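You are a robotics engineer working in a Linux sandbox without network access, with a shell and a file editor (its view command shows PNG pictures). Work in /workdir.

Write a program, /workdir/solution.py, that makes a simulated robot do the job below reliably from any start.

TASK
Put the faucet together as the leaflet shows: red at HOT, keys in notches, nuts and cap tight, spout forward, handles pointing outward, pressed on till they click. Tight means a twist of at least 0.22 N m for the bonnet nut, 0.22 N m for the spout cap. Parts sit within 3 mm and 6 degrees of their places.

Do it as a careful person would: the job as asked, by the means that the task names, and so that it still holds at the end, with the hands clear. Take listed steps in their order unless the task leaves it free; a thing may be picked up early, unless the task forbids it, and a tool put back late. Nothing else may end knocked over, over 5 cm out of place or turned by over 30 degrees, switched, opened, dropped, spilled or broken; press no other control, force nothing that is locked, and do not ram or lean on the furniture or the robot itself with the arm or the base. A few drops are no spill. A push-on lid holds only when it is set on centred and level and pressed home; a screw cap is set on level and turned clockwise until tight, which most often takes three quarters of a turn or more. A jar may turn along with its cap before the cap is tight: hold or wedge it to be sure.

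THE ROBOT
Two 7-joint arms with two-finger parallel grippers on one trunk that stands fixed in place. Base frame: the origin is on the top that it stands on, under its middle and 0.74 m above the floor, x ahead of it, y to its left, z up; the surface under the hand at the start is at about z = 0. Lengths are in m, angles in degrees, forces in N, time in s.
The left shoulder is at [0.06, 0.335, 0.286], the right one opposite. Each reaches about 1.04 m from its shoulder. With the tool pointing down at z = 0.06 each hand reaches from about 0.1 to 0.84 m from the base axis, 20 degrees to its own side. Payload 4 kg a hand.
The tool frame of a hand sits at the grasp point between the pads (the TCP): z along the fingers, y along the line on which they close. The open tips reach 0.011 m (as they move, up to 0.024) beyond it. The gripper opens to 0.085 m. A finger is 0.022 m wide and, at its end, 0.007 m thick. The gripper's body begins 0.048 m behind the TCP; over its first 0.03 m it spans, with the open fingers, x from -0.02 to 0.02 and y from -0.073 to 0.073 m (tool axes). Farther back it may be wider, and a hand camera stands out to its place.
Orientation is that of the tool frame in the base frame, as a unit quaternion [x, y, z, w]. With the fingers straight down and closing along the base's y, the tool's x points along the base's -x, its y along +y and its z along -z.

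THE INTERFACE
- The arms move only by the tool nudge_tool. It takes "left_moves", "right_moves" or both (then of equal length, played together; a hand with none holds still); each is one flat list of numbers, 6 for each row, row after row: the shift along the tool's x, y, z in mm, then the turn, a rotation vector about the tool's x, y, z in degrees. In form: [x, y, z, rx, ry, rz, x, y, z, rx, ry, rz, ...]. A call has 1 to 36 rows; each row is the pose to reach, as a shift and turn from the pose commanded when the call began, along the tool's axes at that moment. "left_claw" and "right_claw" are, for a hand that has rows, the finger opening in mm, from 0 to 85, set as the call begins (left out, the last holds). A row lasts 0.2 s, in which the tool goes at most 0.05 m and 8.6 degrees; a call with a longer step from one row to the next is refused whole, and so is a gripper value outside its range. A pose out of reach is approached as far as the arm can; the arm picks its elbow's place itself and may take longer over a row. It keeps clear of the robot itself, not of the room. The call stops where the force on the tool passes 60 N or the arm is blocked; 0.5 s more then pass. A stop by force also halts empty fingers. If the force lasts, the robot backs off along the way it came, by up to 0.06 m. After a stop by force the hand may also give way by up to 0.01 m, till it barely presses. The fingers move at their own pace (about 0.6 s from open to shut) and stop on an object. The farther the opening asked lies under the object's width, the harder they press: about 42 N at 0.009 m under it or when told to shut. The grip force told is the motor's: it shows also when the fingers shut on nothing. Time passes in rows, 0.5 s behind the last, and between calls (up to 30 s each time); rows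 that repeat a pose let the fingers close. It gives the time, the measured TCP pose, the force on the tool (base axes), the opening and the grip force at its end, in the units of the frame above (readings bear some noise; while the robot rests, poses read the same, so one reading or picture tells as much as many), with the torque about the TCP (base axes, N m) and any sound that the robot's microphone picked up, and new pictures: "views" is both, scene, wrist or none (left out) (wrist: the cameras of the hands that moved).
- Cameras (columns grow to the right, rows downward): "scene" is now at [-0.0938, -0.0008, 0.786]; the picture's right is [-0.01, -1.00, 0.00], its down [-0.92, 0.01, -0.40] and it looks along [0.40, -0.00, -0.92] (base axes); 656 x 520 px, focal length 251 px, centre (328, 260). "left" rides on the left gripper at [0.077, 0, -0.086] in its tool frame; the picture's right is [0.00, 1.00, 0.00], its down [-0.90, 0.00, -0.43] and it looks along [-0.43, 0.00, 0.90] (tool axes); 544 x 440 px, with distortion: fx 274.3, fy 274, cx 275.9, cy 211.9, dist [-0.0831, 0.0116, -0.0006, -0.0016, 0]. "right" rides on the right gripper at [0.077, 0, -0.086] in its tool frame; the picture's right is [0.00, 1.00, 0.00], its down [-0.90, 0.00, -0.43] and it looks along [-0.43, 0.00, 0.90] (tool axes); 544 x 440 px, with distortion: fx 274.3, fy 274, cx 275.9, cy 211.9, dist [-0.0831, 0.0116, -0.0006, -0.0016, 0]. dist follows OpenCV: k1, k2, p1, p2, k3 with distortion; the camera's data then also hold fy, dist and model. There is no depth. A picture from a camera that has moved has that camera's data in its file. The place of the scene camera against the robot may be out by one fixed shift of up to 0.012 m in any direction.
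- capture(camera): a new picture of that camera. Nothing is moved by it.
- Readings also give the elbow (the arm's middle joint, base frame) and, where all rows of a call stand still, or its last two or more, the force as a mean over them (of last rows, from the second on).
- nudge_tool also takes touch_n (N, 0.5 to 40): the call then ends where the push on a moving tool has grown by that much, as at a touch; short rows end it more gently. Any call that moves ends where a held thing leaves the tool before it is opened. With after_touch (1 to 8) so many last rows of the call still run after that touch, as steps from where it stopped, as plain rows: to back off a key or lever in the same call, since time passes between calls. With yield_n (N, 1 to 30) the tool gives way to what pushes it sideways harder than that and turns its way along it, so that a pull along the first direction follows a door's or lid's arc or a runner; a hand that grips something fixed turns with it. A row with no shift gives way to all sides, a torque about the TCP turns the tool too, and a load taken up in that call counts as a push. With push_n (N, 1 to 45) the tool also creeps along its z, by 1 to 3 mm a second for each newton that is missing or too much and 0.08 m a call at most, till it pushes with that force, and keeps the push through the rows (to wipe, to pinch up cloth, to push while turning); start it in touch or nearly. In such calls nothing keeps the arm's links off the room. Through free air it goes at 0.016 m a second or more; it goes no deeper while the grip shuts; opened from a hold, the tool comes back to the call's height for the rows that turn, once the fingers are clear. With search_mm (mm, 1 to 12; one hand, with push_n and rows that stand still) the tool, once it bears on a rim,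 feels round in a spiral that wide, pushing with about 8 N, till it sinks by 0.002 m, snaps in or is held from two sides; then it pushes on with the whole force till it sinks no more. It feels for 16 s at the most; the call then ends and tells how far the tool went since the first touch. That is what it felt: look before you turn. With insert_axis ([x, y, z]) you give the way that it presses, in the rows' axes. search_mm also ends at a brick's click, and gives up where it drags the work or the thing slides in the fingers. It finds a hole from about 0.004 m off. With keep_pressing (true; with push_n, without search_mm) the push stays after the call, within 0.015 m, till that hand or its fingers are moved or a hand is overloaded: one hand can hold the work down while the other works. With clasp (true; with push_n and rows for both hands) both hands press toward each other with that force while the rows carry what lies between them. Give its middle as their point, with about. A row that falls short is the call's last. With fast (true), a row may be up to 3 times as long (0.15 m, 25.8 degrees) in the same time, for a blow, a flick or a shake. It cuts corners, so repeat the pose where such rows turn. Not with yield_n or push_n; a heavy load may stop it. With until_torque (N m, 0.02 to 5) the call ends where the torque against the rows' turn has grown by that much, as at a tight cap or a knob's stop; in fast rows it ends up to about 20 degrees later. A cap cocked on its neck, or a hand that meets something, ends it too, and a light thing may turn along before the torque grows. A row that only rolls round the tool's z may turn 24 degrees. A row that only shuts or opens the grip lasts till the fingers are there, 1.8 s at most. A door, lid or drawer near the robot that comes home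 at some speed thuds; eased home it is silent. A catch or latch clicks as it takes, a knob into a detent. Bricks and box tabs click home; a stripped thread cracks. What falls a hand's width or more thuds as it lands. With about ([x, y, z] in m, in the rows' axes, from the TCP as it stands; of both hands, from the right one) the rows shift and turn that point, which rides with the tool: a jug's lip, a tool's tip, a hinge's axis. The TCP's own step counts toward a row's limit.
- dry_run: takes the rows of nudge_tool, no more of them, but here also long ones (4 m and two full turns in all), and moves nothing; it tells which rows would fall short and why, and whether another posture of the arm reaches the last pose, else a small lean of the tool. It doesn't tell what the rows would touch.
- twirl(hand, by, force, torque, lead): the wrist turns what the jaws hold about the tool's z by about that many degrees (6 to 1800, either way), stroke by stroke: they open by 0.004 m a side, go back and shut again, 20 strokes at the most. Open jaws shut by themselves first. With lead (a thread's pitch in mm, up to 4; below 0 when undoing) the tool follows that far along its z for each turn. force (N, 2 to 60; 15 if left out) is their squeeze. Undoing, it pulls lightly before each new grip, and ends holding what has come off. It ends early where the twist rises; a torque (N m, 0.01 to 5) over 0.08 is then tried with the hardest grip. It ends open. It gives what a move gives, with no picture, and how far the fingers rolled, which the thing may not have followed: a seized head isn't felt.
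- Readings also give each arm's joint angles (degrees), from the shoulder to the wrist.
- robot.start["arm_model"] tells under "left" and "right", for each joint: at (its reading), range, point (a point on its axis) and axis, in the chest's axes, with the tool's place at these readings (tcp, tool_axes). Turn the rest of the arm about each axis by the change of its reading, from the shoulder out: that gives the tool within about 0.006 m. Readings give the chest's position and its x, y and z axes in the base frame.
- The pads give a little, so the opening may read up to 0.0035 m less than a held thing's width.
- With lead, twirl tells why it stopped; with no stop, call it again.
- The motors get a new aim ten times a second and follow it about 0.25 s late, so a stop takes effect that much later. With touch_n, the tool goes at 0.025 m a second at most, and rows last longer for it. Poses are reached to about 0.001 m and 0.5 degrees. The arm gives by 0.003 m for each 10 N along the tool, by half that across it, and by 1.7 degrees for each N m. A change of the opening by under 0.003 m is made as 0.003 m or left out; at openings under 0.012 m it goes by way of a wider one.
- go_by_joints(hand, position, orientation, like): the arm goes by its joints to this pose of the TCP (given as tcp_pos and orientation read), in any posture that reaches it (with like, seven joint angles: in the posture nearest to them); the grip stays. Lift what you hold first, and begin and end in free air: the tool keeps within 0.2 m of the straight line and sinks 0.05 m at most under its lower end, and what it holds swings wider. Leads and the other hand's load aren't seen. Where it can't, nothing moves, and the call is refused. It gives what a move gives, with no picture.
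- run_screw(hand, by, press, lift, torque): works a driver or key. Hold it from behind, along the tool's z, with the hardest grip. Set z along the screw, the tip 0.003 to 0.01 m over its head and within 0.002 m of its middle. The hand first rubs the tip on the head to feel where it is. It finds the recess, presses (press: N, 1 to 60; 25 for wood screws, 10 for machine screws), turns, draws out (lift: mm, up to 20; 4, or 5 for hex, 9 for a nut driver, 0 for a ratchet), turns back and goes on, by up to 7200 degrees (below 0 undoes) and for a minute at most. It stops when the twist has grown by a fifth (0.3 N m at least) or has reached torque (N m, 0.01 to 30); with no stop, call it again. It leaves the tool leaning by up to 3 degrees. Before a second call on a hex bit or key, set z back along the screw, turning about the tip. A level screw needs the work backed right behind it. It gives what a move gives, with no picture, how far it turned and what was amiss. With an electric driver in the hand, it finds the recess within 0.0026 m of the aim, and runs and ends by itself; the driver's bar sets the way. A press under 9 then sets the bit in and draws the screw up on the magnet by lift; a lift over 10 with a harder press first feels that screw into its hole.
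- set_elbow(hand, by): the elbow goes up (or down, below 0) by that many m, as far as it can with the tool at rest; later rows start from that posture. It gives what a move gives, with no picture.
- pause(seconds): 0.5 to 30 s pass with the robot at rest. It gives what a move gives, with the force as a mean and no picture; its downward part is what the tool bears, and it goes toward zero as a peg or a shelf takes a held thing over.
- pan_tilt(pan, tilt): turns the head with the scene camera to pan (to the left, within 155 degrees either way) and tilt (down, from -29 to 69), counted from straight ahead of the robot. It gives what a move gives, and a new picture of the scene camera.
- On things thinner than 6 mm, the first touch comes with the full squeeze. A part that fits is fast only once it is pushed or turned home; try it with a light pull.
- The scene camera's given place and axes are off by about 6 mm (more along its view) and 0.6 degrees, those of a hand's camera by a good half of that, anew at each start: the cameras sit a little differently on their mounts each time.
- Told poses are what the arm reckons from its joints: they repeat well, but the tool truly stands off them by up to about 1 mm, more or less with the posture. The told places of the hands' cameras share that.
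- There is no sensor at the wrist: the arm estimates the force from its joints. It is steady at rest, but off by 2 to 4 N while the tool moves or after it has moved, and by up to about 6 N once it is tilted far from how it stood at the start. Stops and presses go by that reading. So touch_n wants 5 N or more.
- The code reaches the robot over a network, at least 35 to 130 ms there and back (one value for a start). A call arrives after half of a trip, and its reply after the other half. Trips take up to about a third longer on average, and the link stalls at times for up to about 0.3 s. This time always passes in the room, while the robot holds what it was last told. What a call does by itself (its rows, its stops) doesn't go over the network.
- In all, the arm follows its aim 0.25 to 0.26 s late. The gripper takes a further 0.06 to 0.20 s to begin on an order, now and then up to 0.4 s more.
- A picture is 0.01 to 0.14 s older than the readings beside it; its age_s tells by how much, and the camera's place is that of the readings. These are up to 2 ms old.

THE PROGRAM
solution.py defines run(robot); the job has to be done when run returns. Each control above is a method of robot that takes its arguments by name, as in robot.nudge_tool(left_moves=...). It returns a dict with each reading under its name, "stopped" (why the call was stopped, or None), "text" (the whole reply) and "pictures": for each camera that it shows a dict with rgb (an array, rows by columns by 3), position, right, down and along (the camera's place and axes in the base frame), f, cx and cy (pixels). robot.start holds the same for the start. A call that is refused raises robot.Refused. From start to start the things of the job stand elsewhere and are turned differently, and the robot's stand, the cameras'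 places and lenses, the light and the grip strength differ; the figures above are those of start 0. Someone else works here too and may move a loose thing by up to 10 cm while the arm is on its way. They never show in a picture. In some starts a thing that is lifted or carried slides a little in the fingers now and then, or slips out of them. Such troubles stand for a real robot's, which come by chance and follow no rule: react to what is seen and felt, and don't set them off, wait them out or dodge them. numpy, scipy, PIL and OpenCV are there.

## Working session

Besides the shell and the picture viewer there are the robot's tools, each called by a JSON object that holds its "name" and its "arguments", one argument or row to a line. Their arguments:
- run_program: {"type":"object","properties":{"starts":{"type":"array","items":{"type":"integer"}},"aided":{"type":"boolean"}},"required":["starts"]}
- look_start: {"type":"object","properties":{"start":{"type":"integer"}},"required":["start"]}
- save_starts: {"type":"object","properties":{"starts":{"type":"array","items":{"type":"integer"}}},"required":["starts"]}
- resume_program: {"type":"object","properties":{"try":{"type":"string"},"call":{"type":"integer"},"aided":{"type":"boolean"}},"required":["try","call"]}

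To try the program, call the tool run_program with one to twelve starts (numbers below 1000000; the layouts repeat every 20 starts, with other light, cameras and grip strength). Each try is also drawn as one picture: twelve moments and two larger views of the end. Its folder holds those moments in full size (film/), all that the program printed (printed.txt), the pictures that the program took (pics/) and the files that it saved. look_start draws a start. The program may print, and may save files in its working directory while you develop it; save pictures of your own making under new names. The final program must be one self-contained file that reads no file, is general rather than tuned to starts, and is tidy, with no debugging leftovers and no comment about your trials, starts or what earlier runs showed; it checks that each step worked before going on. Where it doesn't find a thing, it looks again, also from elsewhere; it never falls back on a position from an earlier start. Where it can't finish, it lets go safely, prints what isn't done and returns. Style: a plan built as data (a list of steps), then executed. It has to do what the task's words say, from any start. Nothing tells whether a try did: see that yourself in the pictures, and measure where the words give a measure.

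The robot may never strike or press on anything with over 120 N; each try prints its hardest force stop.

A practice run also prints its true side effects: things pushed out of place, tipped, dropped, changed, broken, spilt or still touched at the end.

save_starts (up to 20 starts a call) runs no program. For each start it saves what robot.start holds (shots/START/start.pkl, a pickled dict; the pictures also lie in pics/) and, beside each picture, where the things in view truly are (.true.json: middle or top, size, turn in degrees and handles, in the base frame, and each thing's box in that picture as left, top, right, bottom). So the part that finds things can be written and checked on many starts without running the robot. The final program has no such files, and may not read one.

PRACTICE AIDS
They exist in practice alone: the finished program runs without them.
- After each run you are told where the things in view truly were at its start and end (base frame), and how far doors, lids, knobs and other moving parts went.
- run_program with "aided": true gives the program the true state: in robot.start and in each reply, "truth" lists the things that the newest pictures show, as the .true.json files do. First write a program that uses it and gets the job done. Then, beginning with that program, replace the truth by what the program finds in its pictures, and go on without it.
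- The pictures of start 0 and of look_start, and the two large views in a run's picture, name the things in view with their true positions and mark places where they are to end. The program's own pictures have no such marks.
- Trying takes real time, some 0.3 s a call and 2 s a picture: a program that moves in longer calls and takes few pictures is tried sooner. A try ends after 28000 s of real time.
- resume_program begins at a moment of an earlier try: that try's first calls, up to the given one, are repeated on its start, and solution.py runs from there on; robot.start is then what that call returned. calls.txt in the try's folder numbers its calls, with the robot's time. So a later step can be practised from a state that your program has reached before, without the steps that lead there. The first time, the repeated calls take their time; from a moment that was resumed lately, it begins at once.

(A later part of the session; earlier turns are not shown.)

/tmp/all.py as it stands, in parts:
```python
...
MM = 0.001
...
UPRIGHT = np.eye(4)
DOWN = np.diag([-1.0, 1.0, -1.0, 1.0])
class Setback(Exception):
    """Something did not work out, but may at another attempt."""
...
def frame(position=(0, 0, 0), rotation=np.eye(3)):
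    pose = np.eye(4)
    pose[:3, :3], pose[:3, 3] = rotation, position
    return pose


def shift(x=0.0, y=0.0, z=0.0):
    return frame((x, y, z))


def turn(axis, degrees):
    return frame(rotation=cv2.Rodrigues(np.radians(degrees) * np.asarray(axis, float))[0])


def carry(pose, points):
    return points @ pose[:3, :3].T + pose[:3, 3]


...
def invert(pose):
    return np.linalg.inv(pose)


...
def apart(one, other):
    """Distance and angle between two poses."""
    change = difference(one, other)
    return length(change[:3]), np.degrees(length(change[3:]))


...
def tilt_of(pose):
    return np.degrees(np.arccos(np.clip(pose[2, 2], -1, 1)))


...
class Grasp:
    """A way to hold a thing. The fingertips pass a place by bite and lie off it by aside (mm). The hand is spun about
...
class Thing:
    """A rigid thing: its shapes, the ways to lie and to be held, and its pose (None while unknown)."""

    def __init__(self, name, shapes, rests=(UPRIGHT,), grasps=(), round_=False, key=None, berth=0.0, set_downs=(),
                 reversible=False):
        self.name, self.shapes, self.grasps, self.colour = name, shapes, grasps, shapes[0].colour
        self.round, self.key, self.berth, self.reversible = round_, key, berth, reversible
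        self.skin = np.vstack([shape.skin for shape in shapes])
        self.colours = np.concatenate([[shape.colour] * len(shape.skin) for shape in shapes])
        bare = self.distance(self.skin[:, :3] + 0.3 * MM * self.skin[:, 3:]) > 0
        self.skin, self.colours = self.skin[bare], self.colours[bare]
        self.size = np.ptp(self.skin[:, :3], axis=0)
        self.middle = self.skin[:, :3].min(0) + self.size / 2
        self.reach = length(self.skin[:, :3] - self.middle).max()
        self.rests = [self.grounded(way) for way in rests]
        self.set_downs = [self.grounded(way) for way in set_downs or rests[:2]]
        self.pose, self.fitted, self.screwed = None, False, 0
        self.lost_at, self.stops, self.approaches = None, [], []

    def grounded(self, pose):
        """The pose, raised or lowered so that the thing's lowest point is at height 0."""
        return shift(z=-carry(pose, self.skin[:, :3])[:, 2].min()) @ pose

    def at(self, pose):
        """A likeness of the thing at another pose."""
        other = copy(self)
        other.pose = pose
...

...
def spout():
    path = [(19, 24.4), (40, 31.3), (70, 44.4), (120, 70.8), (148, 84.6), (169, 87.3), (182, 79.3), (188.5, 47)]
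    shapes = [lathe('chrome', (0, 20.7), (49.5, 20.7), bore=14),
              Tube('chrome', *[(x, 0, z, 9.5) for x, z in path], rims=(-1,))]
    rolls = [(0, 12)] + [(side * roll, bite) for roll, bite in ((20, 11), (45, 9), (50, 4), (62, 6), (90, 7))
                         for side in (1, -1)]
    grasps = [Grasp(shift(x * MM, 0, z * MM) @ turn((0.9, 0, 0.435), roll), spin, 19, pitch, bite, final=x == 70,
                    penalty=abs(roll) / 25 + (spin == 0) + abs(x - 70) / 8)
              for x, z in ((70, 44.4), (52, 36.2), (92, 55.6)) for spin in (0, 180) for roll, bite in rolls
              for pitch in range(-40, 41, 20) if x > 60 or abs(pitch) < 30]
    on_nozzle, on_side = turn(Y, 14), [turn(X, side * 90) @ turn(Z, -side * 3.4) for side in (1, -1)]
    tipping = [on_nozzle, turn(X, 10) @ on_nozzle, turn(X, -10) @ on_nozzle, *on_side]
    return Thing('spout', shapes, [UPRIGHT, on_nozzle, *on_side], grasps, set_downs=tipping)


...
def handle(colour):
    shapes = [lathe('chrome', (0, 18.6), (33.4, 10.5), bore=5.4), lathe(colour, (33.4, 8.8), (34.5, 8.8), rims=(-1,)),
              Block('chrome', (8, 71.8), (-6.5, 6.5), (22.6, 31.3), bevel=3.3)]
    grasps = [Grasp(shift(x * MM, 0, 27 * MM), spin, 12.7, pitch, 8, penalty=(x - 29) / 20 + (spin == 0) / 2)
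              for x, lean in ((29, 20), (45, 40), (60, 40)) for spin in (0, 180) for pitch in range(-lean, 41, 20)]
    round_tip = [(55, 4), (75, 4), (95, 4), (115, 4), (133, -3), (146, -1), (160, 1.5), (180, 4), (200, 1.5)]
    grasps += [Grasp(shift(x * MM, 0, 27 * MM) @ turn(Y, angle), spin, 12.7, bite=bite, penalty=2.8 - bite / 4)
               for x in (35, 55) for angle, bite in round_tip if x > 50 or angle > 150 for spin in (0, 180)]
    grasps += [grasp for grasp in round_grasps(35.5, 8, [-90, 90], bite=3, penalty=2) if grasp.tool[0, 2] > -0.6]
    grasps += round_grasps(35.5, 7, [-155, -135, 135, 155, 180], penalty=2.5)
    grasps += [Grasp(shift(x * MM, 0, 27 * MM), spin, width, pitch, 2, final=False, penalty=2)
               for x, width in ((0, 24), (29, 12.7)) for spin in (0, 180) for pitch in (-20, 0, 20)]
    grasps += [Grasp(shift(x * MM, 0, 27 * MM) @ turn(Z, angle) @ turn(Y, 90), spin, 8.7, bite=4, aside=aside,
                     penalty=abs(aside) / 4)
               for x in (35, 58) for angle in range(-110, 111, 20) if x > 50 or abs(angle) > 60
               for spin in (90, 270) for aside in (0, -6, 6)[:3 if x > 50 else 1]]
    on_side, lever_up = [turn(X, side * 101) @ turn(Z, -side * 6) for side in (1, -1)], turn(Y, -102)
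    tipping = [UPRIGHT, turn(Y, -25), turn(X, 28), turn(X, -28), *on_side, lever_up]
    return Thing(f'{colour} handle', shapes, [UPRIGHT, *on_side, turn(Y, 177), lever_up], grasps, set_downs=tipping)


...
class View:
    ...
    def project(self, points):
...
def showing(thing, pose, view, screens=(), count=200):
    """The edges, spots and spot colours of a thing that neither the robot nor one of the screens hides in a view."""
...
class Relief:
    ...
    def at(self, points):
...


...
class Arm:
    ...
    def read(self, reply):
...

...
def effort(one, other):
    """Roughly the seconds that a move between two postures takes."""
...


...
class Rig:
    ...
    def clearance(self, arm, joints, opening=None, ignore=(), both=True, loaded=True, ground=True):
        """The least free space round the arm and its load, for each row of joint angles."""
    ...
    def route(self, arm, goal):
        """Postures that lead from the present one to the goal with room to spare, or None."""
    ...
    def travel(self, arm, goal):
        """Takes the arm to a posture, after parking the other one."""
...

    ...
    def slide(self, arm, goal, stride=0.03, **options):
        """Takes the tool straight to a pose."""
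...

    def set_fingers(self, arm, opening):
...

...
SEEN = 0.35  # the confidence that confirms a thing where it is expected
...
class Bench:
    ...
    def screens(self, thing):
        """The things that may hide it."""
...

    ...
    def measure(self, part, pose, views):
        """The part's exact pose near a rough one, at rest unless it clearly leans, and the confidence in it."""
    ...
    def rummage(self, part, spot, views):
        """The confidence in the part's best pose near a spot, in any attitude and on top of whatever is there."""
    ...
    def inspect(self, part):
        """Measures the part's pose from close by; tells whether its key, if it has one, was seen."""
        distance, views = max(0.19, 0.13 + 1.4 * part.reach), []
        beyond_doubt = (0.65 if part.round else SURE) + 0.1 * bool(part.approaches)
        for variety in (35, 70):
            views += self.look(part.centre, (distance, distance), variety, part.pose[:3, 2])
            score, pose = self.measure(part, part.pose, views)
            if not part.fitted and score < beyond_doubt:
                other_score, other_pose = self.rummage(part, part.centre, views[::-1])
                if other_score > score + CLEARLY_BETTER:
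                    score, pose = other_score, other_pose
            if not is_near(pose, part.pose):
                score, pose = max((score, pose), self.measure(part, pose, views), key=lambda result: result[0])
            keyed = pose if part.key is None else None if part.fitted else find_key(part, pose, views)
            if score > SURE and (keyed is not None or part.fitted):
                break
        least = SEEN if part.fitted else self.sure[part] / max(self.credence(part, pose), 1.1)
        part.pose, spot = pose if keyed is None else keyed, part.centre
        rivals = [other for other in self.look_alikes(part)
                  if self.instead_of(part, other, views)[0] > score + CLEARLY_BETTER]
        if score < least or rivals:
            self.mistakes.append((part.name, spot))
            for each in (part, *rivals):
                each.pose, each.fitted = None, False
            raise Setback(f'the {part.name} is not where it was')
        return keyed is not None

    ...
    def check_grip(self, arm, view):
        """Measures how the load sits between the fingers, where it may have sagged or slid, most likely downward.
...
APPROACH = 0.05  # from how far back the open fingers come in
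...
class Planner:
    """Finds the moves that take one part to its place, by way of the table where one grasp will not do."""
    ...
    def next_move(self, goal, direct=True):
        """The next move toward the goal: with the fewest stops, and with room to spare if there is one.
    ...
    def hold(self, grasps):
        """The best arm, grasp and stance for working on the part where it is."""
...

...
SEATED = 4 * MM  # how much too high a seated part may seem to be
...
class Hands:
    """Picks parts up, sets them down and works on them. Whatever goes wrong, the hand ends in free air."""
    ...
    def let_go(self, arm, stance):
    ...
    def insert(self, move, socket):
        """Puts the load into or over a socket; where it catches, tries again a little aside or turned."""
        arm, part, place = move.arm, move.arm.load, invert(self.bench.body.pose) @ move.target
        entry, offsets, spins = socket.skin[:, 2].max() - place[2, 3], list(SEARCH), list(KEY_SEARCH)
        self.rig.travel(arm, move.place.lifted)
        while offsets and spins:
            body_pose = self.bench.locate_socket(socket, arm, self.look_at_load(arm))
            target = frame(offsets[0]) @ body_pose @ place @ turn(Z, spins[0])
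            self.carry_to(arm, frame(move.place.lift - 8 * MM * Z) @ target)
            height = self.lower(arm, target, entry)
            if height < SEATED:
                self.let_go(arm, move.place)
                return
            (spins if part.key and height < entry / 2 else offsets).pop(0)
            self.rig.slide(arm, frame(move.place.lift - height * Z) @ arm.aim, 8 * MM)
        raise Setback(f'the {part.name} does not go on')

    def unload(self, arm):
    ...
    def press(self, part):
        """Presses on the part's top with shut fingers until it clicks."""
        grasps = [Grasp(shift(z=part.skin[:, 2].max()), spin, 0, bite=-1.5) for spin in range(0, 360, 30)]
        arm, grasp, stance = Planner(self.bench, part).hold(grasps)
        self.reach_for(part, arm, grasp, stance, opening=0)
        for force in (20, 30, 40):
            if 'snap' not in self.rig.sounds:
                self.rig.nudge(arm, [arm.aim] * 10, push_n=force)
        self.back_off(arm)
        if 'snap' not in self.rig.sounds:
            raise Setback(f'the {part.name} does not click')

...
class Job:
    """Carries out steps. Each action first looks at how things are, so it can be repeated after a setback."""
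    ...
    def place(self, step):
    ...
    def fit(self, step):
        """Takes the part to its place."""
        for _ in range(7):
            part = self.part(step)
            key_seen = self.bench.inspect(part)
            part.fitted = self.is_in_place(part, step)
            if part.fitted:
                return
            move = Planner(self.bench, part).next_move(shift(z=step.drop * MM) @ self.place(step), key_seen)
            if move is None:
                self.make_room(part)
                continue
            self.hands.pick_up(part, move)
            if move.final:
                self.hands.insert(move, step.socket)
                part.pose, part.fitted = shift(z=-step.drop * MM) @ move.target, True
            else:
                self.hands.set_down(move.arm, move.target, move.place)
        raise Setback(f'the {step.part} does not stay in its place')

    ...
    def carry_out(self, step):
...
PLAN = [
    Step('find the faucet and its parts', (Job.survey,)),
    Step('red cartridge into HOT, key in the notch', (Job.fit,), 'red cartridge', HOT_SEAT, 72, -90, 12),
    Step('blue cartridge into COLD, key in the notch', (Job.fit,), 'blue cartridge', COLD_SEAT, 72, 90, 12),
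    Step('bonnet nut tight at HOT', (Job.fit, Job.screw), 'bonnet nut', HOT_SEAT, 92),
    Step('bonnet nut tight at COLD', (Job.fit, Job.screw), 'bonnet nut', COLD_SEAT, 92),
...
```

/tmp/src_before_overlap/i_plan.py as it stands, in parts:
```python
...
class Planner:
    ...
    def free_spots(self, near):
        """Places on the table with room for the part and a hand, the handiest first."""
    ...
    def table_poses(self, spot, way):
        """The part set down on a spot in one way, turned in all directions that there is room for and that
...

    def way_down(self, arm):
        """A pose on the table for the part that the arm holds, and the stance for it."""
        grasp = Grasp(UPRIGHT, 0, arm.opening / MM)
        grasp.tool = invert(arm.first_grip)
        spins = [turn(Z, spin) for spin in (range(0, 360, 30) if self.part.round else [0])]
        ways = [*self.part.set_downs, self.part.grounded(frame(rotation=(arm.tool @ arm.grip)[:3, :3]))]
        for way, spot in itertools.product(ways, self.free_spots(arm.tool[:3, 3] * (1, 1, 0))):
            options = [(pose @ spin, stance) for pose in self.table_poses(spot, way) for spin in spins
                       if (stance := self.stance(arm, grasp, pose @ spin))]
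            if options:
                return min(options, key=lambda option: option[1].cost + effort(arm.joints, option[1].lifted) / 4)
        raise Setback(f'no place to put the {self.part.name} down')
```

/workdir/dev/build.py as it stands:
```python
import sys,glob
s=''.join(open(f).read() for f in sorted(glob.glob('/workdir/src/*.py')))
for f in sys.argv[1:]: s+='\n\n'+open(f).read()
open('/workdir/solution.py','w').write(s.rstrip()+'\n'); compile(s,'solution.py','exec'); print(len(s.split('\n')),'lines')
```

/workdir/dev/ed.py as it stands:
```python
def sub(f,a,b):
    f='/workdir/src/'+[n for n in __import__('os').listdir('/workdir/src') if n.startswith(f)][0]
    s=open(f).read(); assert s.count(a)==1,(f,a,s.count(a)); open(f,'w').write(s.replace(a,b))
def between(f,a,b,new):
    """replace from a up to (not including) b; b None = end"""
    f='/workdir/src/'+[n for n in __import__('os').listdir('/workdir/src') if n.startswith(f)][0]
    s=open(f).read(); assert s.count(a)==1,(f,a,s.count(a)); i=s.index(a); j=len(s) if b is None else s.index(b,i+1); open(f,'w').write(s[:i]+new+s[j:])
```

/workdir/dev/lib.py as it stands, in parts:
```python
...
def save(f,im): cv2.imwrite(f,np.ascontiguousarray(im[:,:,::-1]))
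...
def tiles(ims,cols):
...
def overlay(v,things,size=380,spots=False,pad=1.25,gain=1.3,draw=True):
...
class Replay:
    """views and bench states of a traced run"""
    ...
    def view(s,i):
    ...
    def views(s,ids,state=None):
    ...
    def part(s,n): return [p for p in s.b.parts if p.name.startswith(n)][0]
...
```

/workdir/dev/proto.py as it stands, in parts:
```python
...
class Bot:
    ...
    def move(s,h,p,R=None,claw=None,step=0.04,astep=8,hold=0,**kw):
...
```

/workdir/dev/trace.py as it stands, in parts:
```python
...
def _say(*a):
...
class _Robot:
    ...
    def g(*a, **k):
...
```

```bash
cd /workdir; cp -r src /tmp/src_before_push; python3 - <<'E'
exec(open('/workdir/dev/ed.py').read())
sub('b','''"""A rigid thing: its shapes, the ways to lie and to be held, and its pose (None while unknown)."""''',
        '''"""A rigid thing: its shapes, the ways to lie, to be held and to be pushed, and its pose (None while unknown)."""''')
sub('b','''                 reversible=False):
''','''                 reversible=False, pushes=()):
''')
sub('b','''self.round, self.key, self.berth, self.reversible = round_, key, berth, reversible''',
        '''self.round, self.key, self.berth, self.reversible, self.pushes = round_, key, berth, reversible, pushes''')
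sub('c','''    rolls = [(0, 12)] + [(side * roll, bite) for roll, bite in ((20, 11), (45, 9), (50, 4), (62, 6), (90, 7))
                         for side in (1, -1)]
''','''    rolls = [(20, 11), (45, 9), (50, 4), (62, 6), (90, 7), (130, 8)]
    rolls = [(0, 12), (180, 9)] + [(side * roll, bite) for roll, bite in rolls for side in (1, -1)]
''')
sub('c','''    return Thing('spout', shapes, [UPRIGHT, on_nozzle, *on_side], grasps, set_downs=tipping)
''','''    on_rim = [Grasp(shift(z=49.5 * MM), spin + aside, 31) for spin in (0, 180) for aside in (0, -30, 30)]
    return Thing('spout', shapes, [UPRIGHT, on_nozzle, *on_side], grasps, set_downs=tipping, pushes=on_rim)
''')
sub('c','''    return Thing(f'{colour} handle', shapes, [UPRIGHT, *on_side, turn(Y, 177), lever_up], grasps, set_downs=tipping)
''','''    on_top = [Grasp(shift(z=34.5 * MM), spin, 0, bite=-1.5) for spin in range(0, 360, 30)]
    return Thing(f'{colour} handle', shapes, [UPRIGHT, *on_side, turn(Y, 177), lever_up], grasps, set_downs=tipping,
                 pushes=on_top)
''')
sub('j','''        grasps = [Grasp(shift(z=part.skin[:, 2].max()), spin, 0, bite=-1.5) for spin in range(0, 360, 30)]
        arm, grasp, stance = Planner(self.bench, part).hold(grasps)
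''','''        arm, grasp, stance = Planner(self.bench, part).hold(part.pushes)
''')
sub('j','''            if height < SEATED:
                self.let_go(arm, move.place)
                return
            (spins if part.key and height < entry / 2 else offsets).pop(0)
            self.rig.slide(arm, frame(move.place.lift - height * Z) @ arm.aim, 8 * MM)
        raise Setback(f'the {part.name} does not go on')
''','''            if height < SEATED or part.pushes and height < entry - 0.02:
                self.let_go(arm, move.place)
                return 0 if height < SEATED else self.push_home(part, move.target, height)
            (spins if part.key and height < entry / 2 else offsets).pop(0)
            self.rig.slide(arm, frame(move.place.lift - height * Z) @ arm.aim, 8 * MM)
            if apart(arm.grip, arm.first_grip)[1] > 15 and not part.round:
                break
        raise Setback(f'the {part.name} does not go on')

    def push_home(self, part, target, height):
        """Pushes down a part that has caught so high over the target pose; returns how high it is left."""
        part.pose = shift(z=height) @ target
        arm, grasp, stance = Planner(self.bench, part).hold(part.pushes)
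        self.rig.set_fingers(arm, grasp.width)
        self.rig.travel(arm, stance.backed_off)
        self.rig.slide(arm, shift(z=-3 * MM) @ target @ grasp.tool, 4 * MM, touch_n=25)
        height = max((arm.tool - target @ grasp.tool)[2, 3], 0)
        self.rig.slide(arm, stance.tool @ shift(z=-APPROACH), 10 * MM)
        return height
''')
sub('j','''        """Puts the load into or over a socket; where it catches, tries again a little aside or turned."""
''','''        """Puts the load into or over a socket; returns how high it is left. Where it catches at the mouth or by its
        key, tries again a little aside or turned, as long as the grip holds."""
''')
sub('k','''                self.hands.insert(move, step.socket)
                part.pose, part.fitted = shift(z=-step.drop * MM) @ move.target, True
''','''                height = self.hands.insert(move, step.socket)
                part.pose, part.fitted = shift(z=height - step.drop * MM) @ move.target, True
''')
sub('h','''            if not part.fitted and score < beyond_doubt:
''','''            if score < (SEEN if part.fitted else beyond_doubt):
''')
E
cat > /tmp/t98.py <<'E'
exec(open('/workdir/dev/lib.py').read())
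R=Replay('024_start501'); V=R.views([94,95],95); b=R.b; p=R.part('spout'); print(p.fitted,p.centre)
print(b.measure(p,p.pose,V)[0]); t=time.time(); s,q=b.rummage(p,p.centre,V[::-1]); print(s,carry(q,p.middle),tilt_of(q),time.time()-t)
ims=[overlay(v,[p.at(q)],380) for v in V]; p.pose=q; p.fitted=False
def mv():
    t=time.time(); m=Planner(b,p).next_move(R.job.place(PLAN[7]),True)
    print('     ',None if m is None else (m.arm.name,m.final,(m.target[:3,3]*1000).round(),round(tilt_of(m.target)),round(m.cost,1),round(tilt_of(m.pick.tool@DOWN)),m.pick.lift*1000,m.grasp.width),'%.0fs'%(time.time()-t))
mv()
V=R.views([146,147],148); mv(); ims+=[overlay(v,[p],380) for v in V]
save('/tmp/o.png',tiles(ims,4))
E
python3 /tmp/t98.py
```

```text
True [ 0.31 -0.21  0.13]
0.2869190119094503
0.5518097679885897 [ 0.32 -0.22  0.1 ] 66.49813164635174 32.62861394882202
      ('left', True, array([ 401., -209.,   80.]), 0, np.float64(7.1), 47, array([ 0.,  0., 35.]), 0.019) 0s
      ('left', False, array([288., -66., 125.]), 170, np.float64(14.4), 22, array([ 0.,  0., 55.]), 0.019) 1s
```

```bash
cd /workdir; python3 - <<'E'
exec(open('/workdir/dev/ed.py').read())
sub('c','''(90, 7), (130, 8)]''','''(90, 7), (125, 7), (145, 7)]''')
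E
cat > /tmp/t98.py <<'E'
exec(open('/workdir/dev/lib.py').read())
R=Replay('024_start501'); b=R.b; p=R.part('spout')
def mv():
    t=time.time(); m=Planner(b,p).next_move(R.job.place(PLAN[7]),True)
    print('     ',None if m is None else (m.arm.name,m.final,(m.target[:3,3]*1000).round(),round(tilt_of(m.target)),round(m.cost,1),round(tilt_of(m.pick.tool@DOWN)),round(tilt_of(m.place.tool@DOWN)),m.pick.lift*1000,m.grasp.width),'%.0fs'%(time.time()-t))
V=R.views([146,147],148); mv(); print(len(p.grasps))
pl=Planner(b,p)
for a in b.rig.arms:
    L=[(round(tilt_of(s.tool@DOWN)),g.tool[:3,2].round(1).tolist()) for g in p.grasps if (s:=pl.stance(a,g,p.pose))]
    print(a.name,len(L),L)
E
python3 /tmp/t98.py
```

```text
      ('left', False, array([288., -66., 125.]), 170, np.float64(14.4), 22, 22, array([ 0.,  0., 55.]), 0.019) 3s
416
left 4 [(22, [-0.2, 0.0, 1.0]), (22, [-0.2, 0.0, 1.0]), (52, [-0.4, -0.6, 0.7]), (52, [-0.4, -0.6, 0.7])]
right 0 []
```

```bash
cd /workdir; python3 - <<'E'
exec(open('/workdir/dev/ed.py').read())
sub('c','''(90, 7), (125, 7), (145, 7)]''','''(90, 7), (130, 8)]''')
E
cat > dev/jam.py <<'E'
# ---- development only: puts the spout on again and again, a little askew, to practise what follows a catch
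_WALL = 1500
_askew = [None]
_lower = Hands.lower
def _lower_askew(h, arm, target, entry):
    if _askew[0] is not None:
        target = target @ shift(z=0.01) @ _askew[0] @ shift(z=-0.01); _askew[0] = None
    return _lower(h, arm, target, entry)
Hands.lower = _lower_askew
_inplace = Job.is_in_place
_again = [False]
def _in_place(j, part, step):
    if _again[0]:
        _again[0] = False; return False
    return _inplace(j, part, step)
Job.is_in_place = _in_place
_push = Hands.push_home
def _pushed(h, part, target, height):
    r = _push(h, part, target, height); _say(f'  PUSHED from {height * 1000:.1f} to {r * 1000:.1f}'); return r
Hands.push_home = _pushed
def run(robot):
    job = Job(robot)
    for i in (0, 5, 6, 7): job.carry_out(PLAN[i])
    for a in (turn(Y, 4), turn(Y, -4), turn(X, 3), turn(Y, 6), turn(X, -3), turn(Y, -6)):
        _askew[0], _again[0] = a, True
        job.carry_out(PLAN[7])
E
awk 'length>120{print FILENAME": "FNR}' src/*.py; python3 dev/build.py dev/jam.py dev/trace.py
```

```text
2341 lines
```

{"name": "run_program", "arguments": {
  "starts": [501,511,206],
  "aided": true
}}

```text
start 501: the program ran to its end; ended at 779 s after 321 calls; force stops 0; side effects: faucet spout is still touched; picture: runs/025_start501/film.png
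truly, at the start (base frame, m): red cartridge middle [0.095, 0.091, 0.031], turned 138.0 degrees; blue cartridge middle [0.365, 0.044, 0.04], turned -34.0 degrees; diverter valve middle [0.29, -0.069, 0.02], turned 49.0 degrees; bearing ring middle [0.139, -0.067, 0.004], turned -114.0 degrees; spout middle [0.314, 0.365, 0.016], turned 180.0 degrees; bonnet nut middle [0.421, 0.05, 0.021], turned -148.0 degrees; hot handle middle [0.416, 0.19, 0.026], turned 0.0 degrees; bonnet nut middle [0.373, 0.115, 0.021], turned 90.0 degrees; cold handle middle [0.248, 0.227, 0.026], turned -176.0 degrees; spout cap middle [0.297, 0.115, 0.026], turned 90.0 degrees; faucet parts board middle [0.335, 0.15, 0.031], turned -90.0 degrees; leaflet middle [0.599, 0.157, 0.133], turned -91.0 degrees; faucet body middle [0.4, -0.21, 0.071], turned -90.0 degrees
truly, at the end (base frame, m): red cartridge middle [0.095, 0.091, 0.031], turned 138.0 degrees; blue cartridge middle [0.365, 0.044, 0.04], turned -34.0 degrees; bearing ring middle [0.401, -0.21, 0.076], turned -119.0 degrees; spout middle [0.312, -0.213, 0.226], turned -87.0 degrees; bonnet nut middle [0.421, 0.05, 0.021], turned -148.0 degrees; hot handle middle [0.416, 0.19, 0.026], turned 0.0 degrees; bonnet nut middle [0.373, 0.115, 0.021], turned 90.0 degrees; cold handle middle [0.248, 0.227, 0.026], turned -176.0 degrees; spout cap middle [0.297, 0.115, 0.026], turned 90.0 degrees; faucet body middle [0.4, -0.21, 0.071], turned -90.0 degrees; faucet parts board middle [0.335, 0.15, 0.031], turned -90.0 degrees
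out of test time

start 511: the program ran to its end; ended at 583 s after 270 calls; force stops 0; side effects: faucet spout is still touched; picture: runs/025_start511/film.png
truly, at the start (base frame, m): red cartridge middle [0.309, 0.242, 0.04], turned 155.0 degrees; blue cartridge middle [0.411, 0.416, 0.031], turned 12.0 degrees; diverter valve middle [0.475, 0.028, 0.02], turned -146.0 degrees; bearing ring middle [0.213, 0.084, 0.013], turned -101.0 degrees; spout middle [0.356, 0.315, 0.059], turned -90.0 degrees; bonnet nut middle [0.389, 0.084, 0.021], turned -95.0 degrees; hot handle middle [0.387, 0.247, 0.026], turned 0.0 degrees; bonnet nut middle [0.373, 0.165, 0.021], turned 90.0 degrees; cold handle middle [0.237, 0.259, 0.026], turned -180.0 degrees; spout cap middle [0.242, 0.166, 0.026], turned 57.0 degrees; faucet body middle [0.4, -0.16, 0.071], turned -90.0 degrees; leaflet middle [0.594, 0.18, 0.133], turned -90.0 degrees; faucet parts board middle [0.335, 0.2, 0.031], turned -90.0 degrees
truly, at the end (base frame, m): red cartridge middle [0.309, 0.242, 0.04], turned 155.0 degrees; bearing ring middle [0.401, -0.16, 0.076], turned -149.0 degrees; spout middle [0.313, -0.173, 0.171], turned -75.0 degrees; bonnet nut middle [0.389, 0.084, 0.021], turned -95.0 degrees; hot handle middle [0.387, 0.247, 0.026], turned 0.0 degrees; bonnet nut middle [0.373, 0.165, 0.021], turned 90.0 degrees; cold handle middle [0.237, 0.259, 0.026], turned -180.0 degrees; spout cap middle [0.242, 0.166, 0.026], turned 57.0 degrees; faucet body middle [0.4, -0.16, 0.071], turned -90.0 degrees; faucet parts board middle [0.335, 0.2, 0.031], turned -90.0 degrees; leaflet middle [0.594, 0.18, 0.133], turned -90.0 degrees
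spout over the post: the spout does not go on
spout over the post: no free way for the left arm
spout over the post: no free way for the left arm
spout over the post: no free way for the left arm
spout over the post: no free way for the left arm
spout over the post: no free way for the left arm
spout over the post: no free way for the left arm
spout over the post: no free way for the left arm
spout over the post: no free way for the left arm
spout over the post: no free way for the left arm
spout over the post: the spout is not in sight
spout over the post: no free way for the left arm
spout over the post: no free way for the left arm
spout over the post: no free way for the left arm
spout over the post: no free way for the left arm
spout over the post: no free way for the left arm
spout over the post: no free way for the left arm
spout over the post: no free way for the left arm
spout over the post: no free way for the left arm
spout over the post: no free way for the left arm

start 206: the program ran to its end; ended at 654 s after 302 calls; force stops 0; side effects: none; picture: runs/025_start206/film.png
truly, at the start (base frame, m): red cartridge middle [0.521, 0.329, 0.031], turned -127.0 degrees; blue cartridge middle [0.456, 0.029, 0.04], turned -179.0 degrees; diverter valve middle [0.344, 0.27, 0.029], turned 32.0 degrees; bearing ring middle [0.145, 0.096, 0.004], turned 16.0 degrees; spout middle [0.496, 0.211, 0.059], turned -137.0 degrees; bonnet nut middle [0.361, 0.031, 0.021], turned 38.0 degrees; hot handle middle [0.482, 0.117, 0.026], turned -47.0 degrees; bonnet nut middle [0.398, 0.096, 0.021], turned 43.0 degrees; cold handle middle [0.389, 0.216, 0.026], turned -47.0 degrees; spout cap middle [0.278, 0.098, 0.026], turned -31.0 degrees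; leaflet middle [0.582, -0.045, 0.133], turned -135.0 degrees; faucet parts board middle [0.398, 0.148, 0.031], turned -137.0 degrees; faucet body middle [0.205, -0.148, 0.071], turned -135.0 degrees
truly, at the end (base frame, m): blue cartridge middle [0.456, 0.029, 0.04], turned -179.0 degrees; diverter valve middle [0.205, -0.149, 0.134], turned -113.0 degrees; bearing ring middle [0.205, -0.149, 0.076], turned 18.0 degrees; spout middle [0.141, -0.085, 0.127], turned -135.0 degrees; bonnet nut middle [0.361, 0.031, 0.021], turned 38.0 degrees; hot handle middle [0.482, 0.117, 0.026], turned -47.0 degrees; bonnet nut middle [0.398, 0.096, 0.021], turned 43.0 degrees; cold handle middle [0.389, 0.216, 0.026], turned -47.0 degrees; spout cap middle [0.278, 0.098, 0.026], turned -31.0 degrees; faucet body middle [0.205, -0.149, 0.071], turned -135.0 degrees
```

```bash
cd /workdir; for r in 501 511 206; do echo == $r; awk '/SPOUT OVER/{on=1} on' runs/025_start$r/trace.txt | grep -v "socket\|confirm\|closed" | grep -v " grip " | cut -c1-150 | head -75; done
```

```text
== 501
 292.9 #87 SPOUT OVER THE POST [wall 630 cpu 222 rss 406]
 305.9 #92   inspect spout v27 v28 0.51 at [403.2 316.4  21.5] tilt 90  err[1.2 0.7 0.2] tilt 90/90 yaw 86.0
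 305.9 #92   move left to [ 143.8 -172.4   20.6] tilt 90 cost 9.1 lean 11>11 open 43
 353.7 #111     rummage spout v32 v31 [ 229.6 -120.6   15.4] 0.53 err[-1.3  0.9 -1.5] tilt 90/90 yaw 87.0
 353.7 #111   inspect spout v32 v31 0.53 at [ 143.9 -173.6   20.8] tilt 90  err[-1.3  0.9 -1.5] tilt 90/90 yaw 87.0
 353.7 #111   move left to [145.4 -71.1   5. ] tilt 14 cost 12.2 lean 28>61 open 33
 414.6 #123     nudge_tool stopped in row 8 (left hand): touchch   [-1.7, 3.2, 3.8]
 431.8 #132   inspect spout v35 v36 0.62 at [144.2 -72.4   5.1] tilt 14  err[-0.   0.8 -1.4] tilt 14/14 yaw 0.4
 431.8 #132   move left final cost 3.2 lean 14>0 open 43
 468.1 #149   lowered 0.8
 477.5 #156   inspect spout v42 v43 0.58 at [ 400.5 -209.5   79.2] tilt 0  err[ 2.   0.8 -0.5] tilt 0/2 yaw 0.0
 477.5 #156 SPOUT OVER THE POST [wall 974 cpu 270 rss 406]
 486.6 #160   inspect spout v44 v45 0.58 at [ 401.  -209.7   79. ] tilt 0  err[ 2.4  0.7 -0.7] tilt 0/2 yaw 0.0
 486.6 #160   move left final cost 2.7 lean 0>0 open 43
 513.3 #175     nudge_tool stopped in row 5 (left hand): touchch   [1.2, -0.7, -1.1]
 513.3 #176   lowered 24.4
 526.7 #182   PUSHED from 24.4 to 1.3
 532.2 #187   inspect spout v51 v52 0.57 at [ 400.3 -209.8   80.3] tilt 0  err[1.6 0.5 1.6] tilt 0/2 yaw 0.2
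 532.2 #187 SPOUT OVER THE POST [wall 1067 cpu 279 rss 406]
 539.7 #191   inspect spout v53 v54 0.57 at [ 400.5 -209.5   79. ] tilt 0  err[1.8 0.7 0.3] tilt 0/2 yaw 0.2
 539.7 #191   move left final cost 7.5 lean 26>26 open 43
 568.9 #207   lowered 2.0
 579.8 #214   inspect spout v60 v61 0.58 at [ 400.8 -209.1   79.3] tilt 0  err[ 1.3  0.5 -0.4] tilt 0/2 yaw -0.5
 579.8 #214 SPOUT OVER THE POST [wall 1148 cpu 286 rss 406]
 587.0 #218   inspect spout v62 v63 0.56 at [ 400.8 -208.8   78.8] tilt 0  err[ 1.3  0.6 -0.9] tilt 0/2 yaw -0.4
 587.0 #218   move left final cost 8.4 lean 26>26 open 43
 613.1 #233     nudge_tool stopped in row 5 (left hand): touchch   [2.0, 0.9, 0.4]
 613.1 #234   lowered 33.4
 626.6 #240   PUSHED from 33.4 to 1.2
 632.1 #245   inspect spout v69 v70 0.55 at [ 400.5 -209.5   80.2] tilt 0  err[ 1.8 -0.   1.5] tilt 0/2 yaw -0.3
 632.1 #245 SPOUT OVER THE POST [wall 1239 cpu 292 rss 406]
 639.1 #249   inspect spout v71 v72 0.57 at [ 400.7 -209.1   79. ] tilt 0  err[2.  0.4 0.3] tilt 0/2 yaw -0.4
 639.1 #249   move left final cost 8.5 lean 28>28 open 43
 663.5 #262     nudge_tool stopped in row 9 (left hand): touchch   [-2.1, 1.0, 1.7]
 665.5 #264     nudge_tool stopped in row 4 (left hand): touchch   [-1.3, -1.7, 1.4]
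 665.5 #265   lowered 39.8
 680.3 #271   PUSHED from 39.8 to 1.3
 687.2 #276   inspect spout v78 v79 0.56 at [ 400.1 -209.5   80.6] tilt 0  err[1.4 0.4 1.9] tilt 0/2 yaw 0.1
 687.2 #276 SPOUT OVER THE POST [wall 1339 cpu 298 rss 406]
 694.7 #280   inspect spout v80 v81 0.57 at [ 400.6 -209.5   79.2] tilt 0  err[1.9 0.4 0.5] tilt 0/2 yaw 0.1
 694.7 #280   move right final cost 10.5 lean 28>28 open 43
 732.3 #299   lowered 1.6
 745.9 #306   inspect spout v87 v88 0.62 at [ 400.3 -209.6   78.2] tilt 0  err[ 1.8 -0.1 -1.5] tilt 0/2 yaw 0.5
 745.9 #306 SPOUT OVER THE POST [wall 1447 cpu 306 rss 406]
 756.0 #310   inspect spout v89 v90 0.61 at [ 400.3 -209.5   77.2] tilt 0  err[ 1.7  0.1 -2.5] tilt 0/2 yaw 0.5
 756.0 #310   move left final cost 14.2 lean 26>26 open 43
 778.5 #321 out of test time
 778.5 #321 END wall 1502 cpu 310 {'go_by_joints': [102.0, 553.0, 460.0], 'pan_tilt': [1.0, 2.0, 1.0], 'capture': [92.0, 118.0, 0.0], 'nudge_tool': [1
== 511
 202.1 #74 SPOUT OVER THE POST [wall 344 cpu 70 rss 347]
 215.3 #78   inspect spout v23 v24 0.62 at [445.9 315.1   9.5] tilt 0  err[ 1.3 -0.  -1.1] tilt 0/0 yaw 0.1
 215.3 #78   move left final cost 4.0 lean 0>0 open 43
 257.5 #98   lowered 0.6
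 267.6 #105   inspect spout v30 v31 0.64 at [ 400.4 -160.9   79.3] tilt 0  err[ 1.7 -0.3 -0.4] tilt 0/2 yaw -0.1
 267.6 #105 SPOUT OVER THE POST [wall 464 cpu 79 rss 347]
 275.8 #109   inspect spout v32 v33 0.64 at [ 400.5 -160.9   78.6] tilt 0  err[ 1.9 -0.4 -1.2] tilt 0/2 yaw 0.0
 275.8 #109   move left final cost 2.7 lean 0>0 open 43
 311.5 #124     nudge_tool stopped in row 5 (left hand): touchch   [0.4, 2.7, -1.1]
 311.5 #125   lowered 20.5
 324.4 #131   PUSHED from 20.5 to 0.9
 330.6 #136   inspect spout v39 v40 0.57 at [ 400.7 -161.    79.2] tilt 0  err[ 2.  -0.8  0.4] tilt 0/2 yaw -0.4
 330.6 #136 SPOUT OVER THE POST [wall 584 cpu 87 rss 347]
 338.5 #140   inspect spout v41 v42 0.57 at [ 401.  -160.7   78.1] tilt 0  err[ 2.2 -0.7 -0.6] tilt 0/2 yaw -0.2
 338.5 #140   move right final cost 7.4 lean 18>18 open 43
 372.6 #158   lowered 0.5
 382.8 #165   inspect spout v48 v49 0.57 at [ 401.5 -159.4   79.4] tilt 0  err[ 1.9  0.5 -0.3] tilt 0/2 yaw -0.0
 382.8 #165 SPOUT OVER THE POST [wall 685 cpu 94 rss 347]
 390.5 #169   inspect spout v50 v51 0.57 at [ 401.5 -159.4   79. ] tilt 0  err[ 2.   0.5 -0.7] tilt 0/2 yaw -0.0
 390.5 #169   move left final cost 8.0 lean 26>26 open 43
 425.3 #188   lowered 7.6
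 438.4 #194   PUSHED from 7.6 to 0.9
 444.4 #199   inspect spout v57 v58 0.57 at [ 401.7 -160.6   80.6] tilt 2  err[ 1.5 -0.  -1.1] tilt 2/2 yaw -0.4
 444.4 #199 SPOUT OVER THE POST [wall 806 cpu 102 rss 347]
 452.6 #203   inspect spout v59 v60 0.60 at [ 402.  -160.5   80.2] tilt 2  err[ 1.8  0.1 -1.6] tilt 2/2 yaw -0.4
 452.6 #203   move right final cost 10.2 lean 27>28 open 43
 489.0 #219     nudge_tool stopped in row 8 (right hand): touchc   [-1.9, 0.2, -2.0]
 491.2 #221     nudge_tool stopped in row 3 (right hand): touchc   [-0.9, 0.8, -1.1]
 491.2 #222   lowered 33.6
 506.3 #228   PUSHED from 33.6 to 0.8
 513.0 #233   inspect spout v66 v67 0.61 at [ 400.9 -159.8   80.1] tilt 0  err[ 2.2 -0.2  1.3] tilt 0/2 yaw 0.3
 513.0 #233 SPOUT OVER THE POST [wall 929 cpu 112 rss 347]
 520.4 #237   inspect spout v68 v69 0.61 at [ 401.4 -160.2   79.5] tilt 0  err[ 2.6 -0.3  0.7] tilt 0/2 yaw 0.1
 520.4 #237   move left final cost 11.5 lean 26>26 open 43
 548.1 #251   lowered 86.1
 550.2 #252 SETBACK the spout does not go on
 551.0 #253 SETBACK no free way for the left arm
 553.1 #254 SETBACK no free way for the left arm
 555.2 #255 SETBACK no free way for the left arm
 556.9 #256 SETBACK no free way for the left arm
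 558.9 #257 SETBACK no free way for the left arm
 560.5 #258 SETBACK no free way for the left arm
 562.7 #259 SETBACK no free way for the left arm
 564.5 #260 SETBACK no free way for the left arm
 566.5 #261 SETBACK no free way for the left arm
 566.5 #261 SPOUT OVER THE POST [wall 1025 cpu 126 rss 347]
 566.5 #261 SETBACK the spout is not in sight
 568.4 #262 SETBACK no free way for the left arm
 570.1 #263 SETBACK no free way for the left arm
 572.0 #264 SETBACK no free way for the left arm
 573.6 #265 SETBACK no free way for the left arm
 575.6 #266 SETBACK no free way for the left arm
 577.5 #267 SETBACK no free way for the left arm
 579.5 #268 SETBACK no free way for the left arm
 581.5 #269 SETBACK no free way for the left arm
 583.4 #270 SETBACK no free way for the left arm
 583.4 #270 END wall 1062 cpu 136 {'go_by_joints': [82.0, 358.0, 313.0], 'pan_tilt': [1.0, 2.0, 1.0], 'capture': [72.0, 97.0, 0.0], 'nudge_tool': [115
== 206
 241.6 #84 SPOUT OVER THE POST [wall 452 cpu 112 rss 392]
 249.4 #89   inspect spout v25 v26 0.61 at [556.4 147.    9.3] tilt 0  err[-0.4  0.5 -1.4] tilt 0/0 yaw 0.3
 249.4 #89   move right final cost 3.3 lean 0>0 open 43
 288.2 #109   lowered 1.9
 306.9 #118   inspect spout v32 v33 0.57 at [ 204.6 -148.    78.8] tilt 0  err[ 0.6 -0.8 -0.8] tilt 0/2 yaw 0.1
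 306.9 #118 SPOUT OVER THE POST [wall 578 cpu 120 rss 392]
 315.7 #122   inspect spout v34 v35 0.59 at [ 204.6 -148.    78.3] tilt 0  err[ 0.6 -0.8 -1.3] tilt 0/2 yaw 0.2
 315.7 #122   move left final cost 2.7 lean 0>0 open 43
 346.2 #137     nudge_tool stopped in row 4 (left hand): touchch   [1.7, -3.2, -1.8]
 346.2 #138   lowered 26.0
 359.8 #144   PUSHED from 26.0 to 0.9
 366.7 #149   inspect spout v41 v42 0.57 at [ 204.6 -149.    80.7] tilt 2  err[-0.1 -0.  -1.2] tilt 2/2 yaw 0.1
 366.7 #149 SPOUT OVER THE POST [wall 691 cpu 128 rss 392]
 375.5 #153   inspect spout v43 v44 0.61 at [ 204.6 -149.4   80.8] tilt 2  err[-0.1 -0.3 -1.1] tilt 2/2 yaw 0.0
 375.5 #153   move right final cost 7.5 lean 28>26 open 43
 407.7 #171   lowered 1.6
 425.3 #180   inspect spout v50 v51 0.55 at [ 204.5 -148.2   78.7] tilt 0  err[-0.1 -0.8 -0.8] tilt 0/2 yaw -0.2
 425.3 #180 SPOUT OVER THE POST [wall 815 cpu 136 rss 392]
 432.2 #184   inspect spout v52 v53 0.55 at [ 204.3 -148.3   78.4] tilt 0  err[-0.4 -0.9 -1.2] tilt 0/2 yaw -0.1
 432.2 #184   move left final cost 8.1 lean 18>18 open 43
 462.1 #199     nudge_tool stopped in row 9 (left hand): touchch   [-0.5, -2.6, -1.5]
 462.1 #200   lowered 3.4
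 472.9 #207   inspect spout v59 v60 0.58 at [ 204.7 -147.9   79.3] tilt 0  err[ 0.3 -0.9 -1.3] tilt 0/3 yaw -0.2
 472.9 #207 SPOUT OVER THE POST [wall 912 cpu 145 rss 392]
 480.3 #211   inspect spout v61 v62 0.57 at [ 204.7 -148.    79. ] tilt 0  err[ 0.3 -1.1 -1.5] tilt 0/3 yaw -0.2
 480.3 #211   move right final cost 8.7 lean 28>28 open 43
 512.5 #227     nudge_tool stopped in row 8 (right hand): touchc   [1.6, -0.9, -0.1]
 514.7 #229     nudge_tool stopped in row 3 (right hand): touchc   [0.8, -0.7, -0.2]
 514.7 #230   lowered 37.6
 529.1 #236   PUSHED from 37.6 to 0.2
 541.3 #242   inspect spout v68 v69 0.58 at [ 205.2 -148.6   80.8] tilt 2  err[ 0.  -0.1 -0.9] tilt 2/2 yaw 0.2
 541.3 #242 SPOUT OVER THE POST [wall 1028 cpu 154 rss 392]
 549.7 #246   inspect spout v70 v71 0.62 at [ 205.1 -148.7   81.1] tilt 2  err[ 0.1 -0.  -0.6] tilt 2/2 yaw 0.0
 549.7 #246   move left final cost 12.4 lean 27>26 open 43
 584.7 #262     nudge_tool stopped in row 7 (left hand): touchch   [0.4, -0.7, -2.4]
 584.7 #263   lowered 17.7
 597.9 #269   PUSHED from 17.7 to 0.7
 604.9 #274   inspect spout v77 v78 0.56 at [ 204.1 -148.1   79.2] tilt 0  err[ 0.3 -0.5  0.6] tilt 0/2 yaw 0.2
 604.9 #274 SPOUT OVER THE POST [wall 1132 cpu 161 rss 392]
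 613.9 #278   inspect spout v79 v80 0.57 at [ 205.2 -148.8   80.6] tilt 2  err[ 0.1 -0.1 -1.3] tilt 2/2 yaw 0.1
 613.9 #278   move left final cost 13.1 lean 26>28 open 43
 644.2 #295   lowered -2.2
 654.2 #302   inspect spout v86 v87 0.58 at [ 204.  -148.1   79.1] tilt 0  err[-0.1 -0.9  0.5] tilt 0/2 yaw 0.4
 654.2 #302 END wall 1220 cpu 168 {'go_by_joints': [105.0, 467.0, 393.0], 'pan_tilt': [1.0, 2.0, 1.0], 'capture': [87.0, 109.0, 0.0], 'nudge_tool': [1
```

```bash
cd /workdir; grep -n -A12 "520.4 #237   move" runs/025_start511/trace.txt | cut -c1-200; cat > /tmp/t99.py <<'E'
exec(open('/workdir/dev/lib.py').read())
R=Replay('025_start511'); n=len(R.S); print(n)
ims=[]
for i in range(n-3,n):
    v=R.view(i); a=v.arm
    im=np.clip(v.rgb*1.3,0,255).astype(np.uint8).copy()
    if a.load:
        t=a.load; t.pose=a.tool@R.S[min(i+1,n-1)]['arms'][a.name=='right'][4]
        for p in v.project(showing(t,t.pose,v,R.b.screens(t),400)[0][:,:3]): cv2.circle(im,tuple(np.round(p*16).astype(int)),9,(0,255,0),-1,cv2.LINE_AA,4)
        t.pose=None
    cv2.putText(im,str(i),(3,14),0,.5,(255,255,0)); ims.append(im)
save('/tmp/o.png',tiles(ims,3))
E
python3 /tmp/t99.py; sed -n 246,256p runs/025_start511/calls.txt | cut -c1-220
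```

```text
89: 520.4 #237   move left final cost 11.5 lean 26>26 open 43
90- 532.5 #242   confirm v70 0.64 err[ 3.  -0.3  0.9] tilt 0/2 yaw -0.4
91- 537.9 #245   closed 18.9/19.0
92- 543.4 #248   grip v71 0.18 z 156.4 moved [19.5  0.1 14.1  0.  15.8 -0. ] err[ 5.6  7.  14.5] tilt 15/3 yaw -9.3
93- 543.4 #248   socket [0.1 0.2 0. ] 0.43 err[ 0.5 -0.9 -0.1] tilt 0/0 yaw -0.1
94- 548.1 #251   grip v72 0.30 z 166.0 moved [-29.8   1.6 -19.9   0.  -31.9  -0.2] err[ 1.1  1.9 -1.4] tilt 31/31 yaw -2.6
95- 548.1 #251   lowered 86.1
96- 550.2 #252 SETBACK the spout does not go on
97- 551.0 #253 SETBACK no free way for the left arm
98- 553.1 #254 SETBACK no free way for the left arm
99- 555.2 #255 SETBACK no free way for the left arm
100- 556.9 #256 SETBACK no free way for the left arm
101- 558.9 #257 SETBACK no free way for the left arm
73
246 542.4 s nudge_tool
247 543.4 s go_by_joints
248 543.5 s capture
249 545.5 s nudge_tool
250 548.1 s nudge_tool
251 548.2 s capture
252 550.2 s nudge_tool
253 551.0 s nudge_tool
254 553.1 s nudge_tool
255 555.2 s nudge_tool
256 556.9 s nudge_tool
```

View /tmp/o.png

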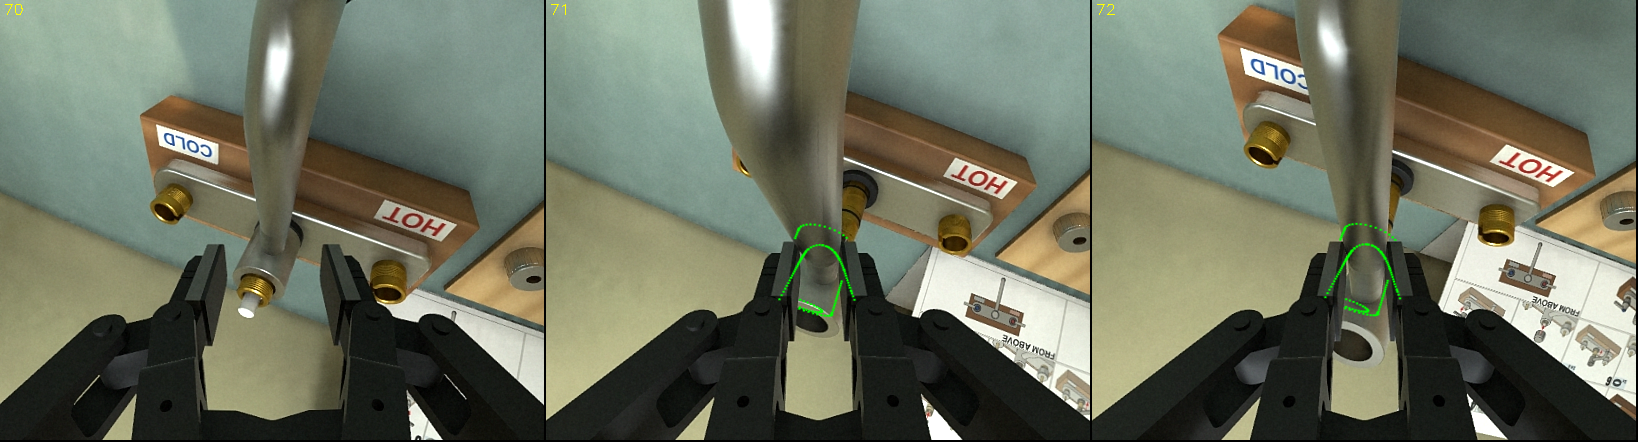

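```bash
cd /workdir; cat > /tmp/t100.py <<'E'
exec(open('/workdir/dev/lib.py').read())
R=Replay('025_start511'); first=R.S[71]['arms'][0][4]
v=R.view(72); a=v.arm; a.first_grip=first; R.b.check_grip(a,v); print(apart(a.grip,first))
pose,st=Planner(R.b,a.load).way_down(a)
print('tilt',tilt_of(pose),'start gap',R.rig.clearance(a,a.joints[None])*1000,'goal gap',R.rig.clearance(a,st.lifted[None])*1000,'route',R.rig.route(a,st.lifted) is not None)
E
python3 /tmp/t100.py; python3 - <<'E'
exec(open('/workdir/dev/ed.py').read())
s=open('src/i_plan.py').read(); i=s.index('    def way_down(')
s=s[:i]+'''    def way_down(self, arm):
        """A pose on the table for the part that the arm holds, and the stance for it: as it sits in the fingers now,
        or else as it was taken."""
        grasp, spots = Grasp(UPRIGHT, 0, arm.opening / MM), self.free_spots(arm.tool[:3, 3] * (1, 1, 0))
        spins = [turn(Z, spin) for spin in (range(0, 360, 30) if self.part.round else [0])]
        ways = [*self.part.set_downs, self.part.grounded(frame(rotation=(arm.tool @ arm.grip)[:3, :3]))]
        for way, grasp.tool, spot in itertools.product(ways, (invert(arm.grip), invert(arm.first_grip)), spots):
            options = [(pose @ spin, stance) for pose in self.table_poses(spot, way) for spin in spins
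                       if (stance := self.stance(arm, grasp, pose @ spin))
                       and self.rig.clearance(arm, stance.lifted[None], both=False)[0] > 5 * MM]
            if options:
                return min(options, key=lambda option: option[1].cost + effort(arm.joints, option[1].lifted) / 4)
        raise Setback(f'no place to put the {self.part.name} down')
'''
open('src/i_plan.py','w').write(s)
E
time python3 /tmp/t100.py
```

```text
(np.float64(0.011923866861236377), np.float64(16.196022524760934))
tilt 14.0 start gap [4.74] goal gap [-7.88] route False
(np.float64(0.011923866861236377), np.float64(16.196022524760934))
tilt 14.0 start gap [4.74] goal gap [20.18] route True
real	0m1.969s
user	0m1.864s
sys	0m0.104s
```

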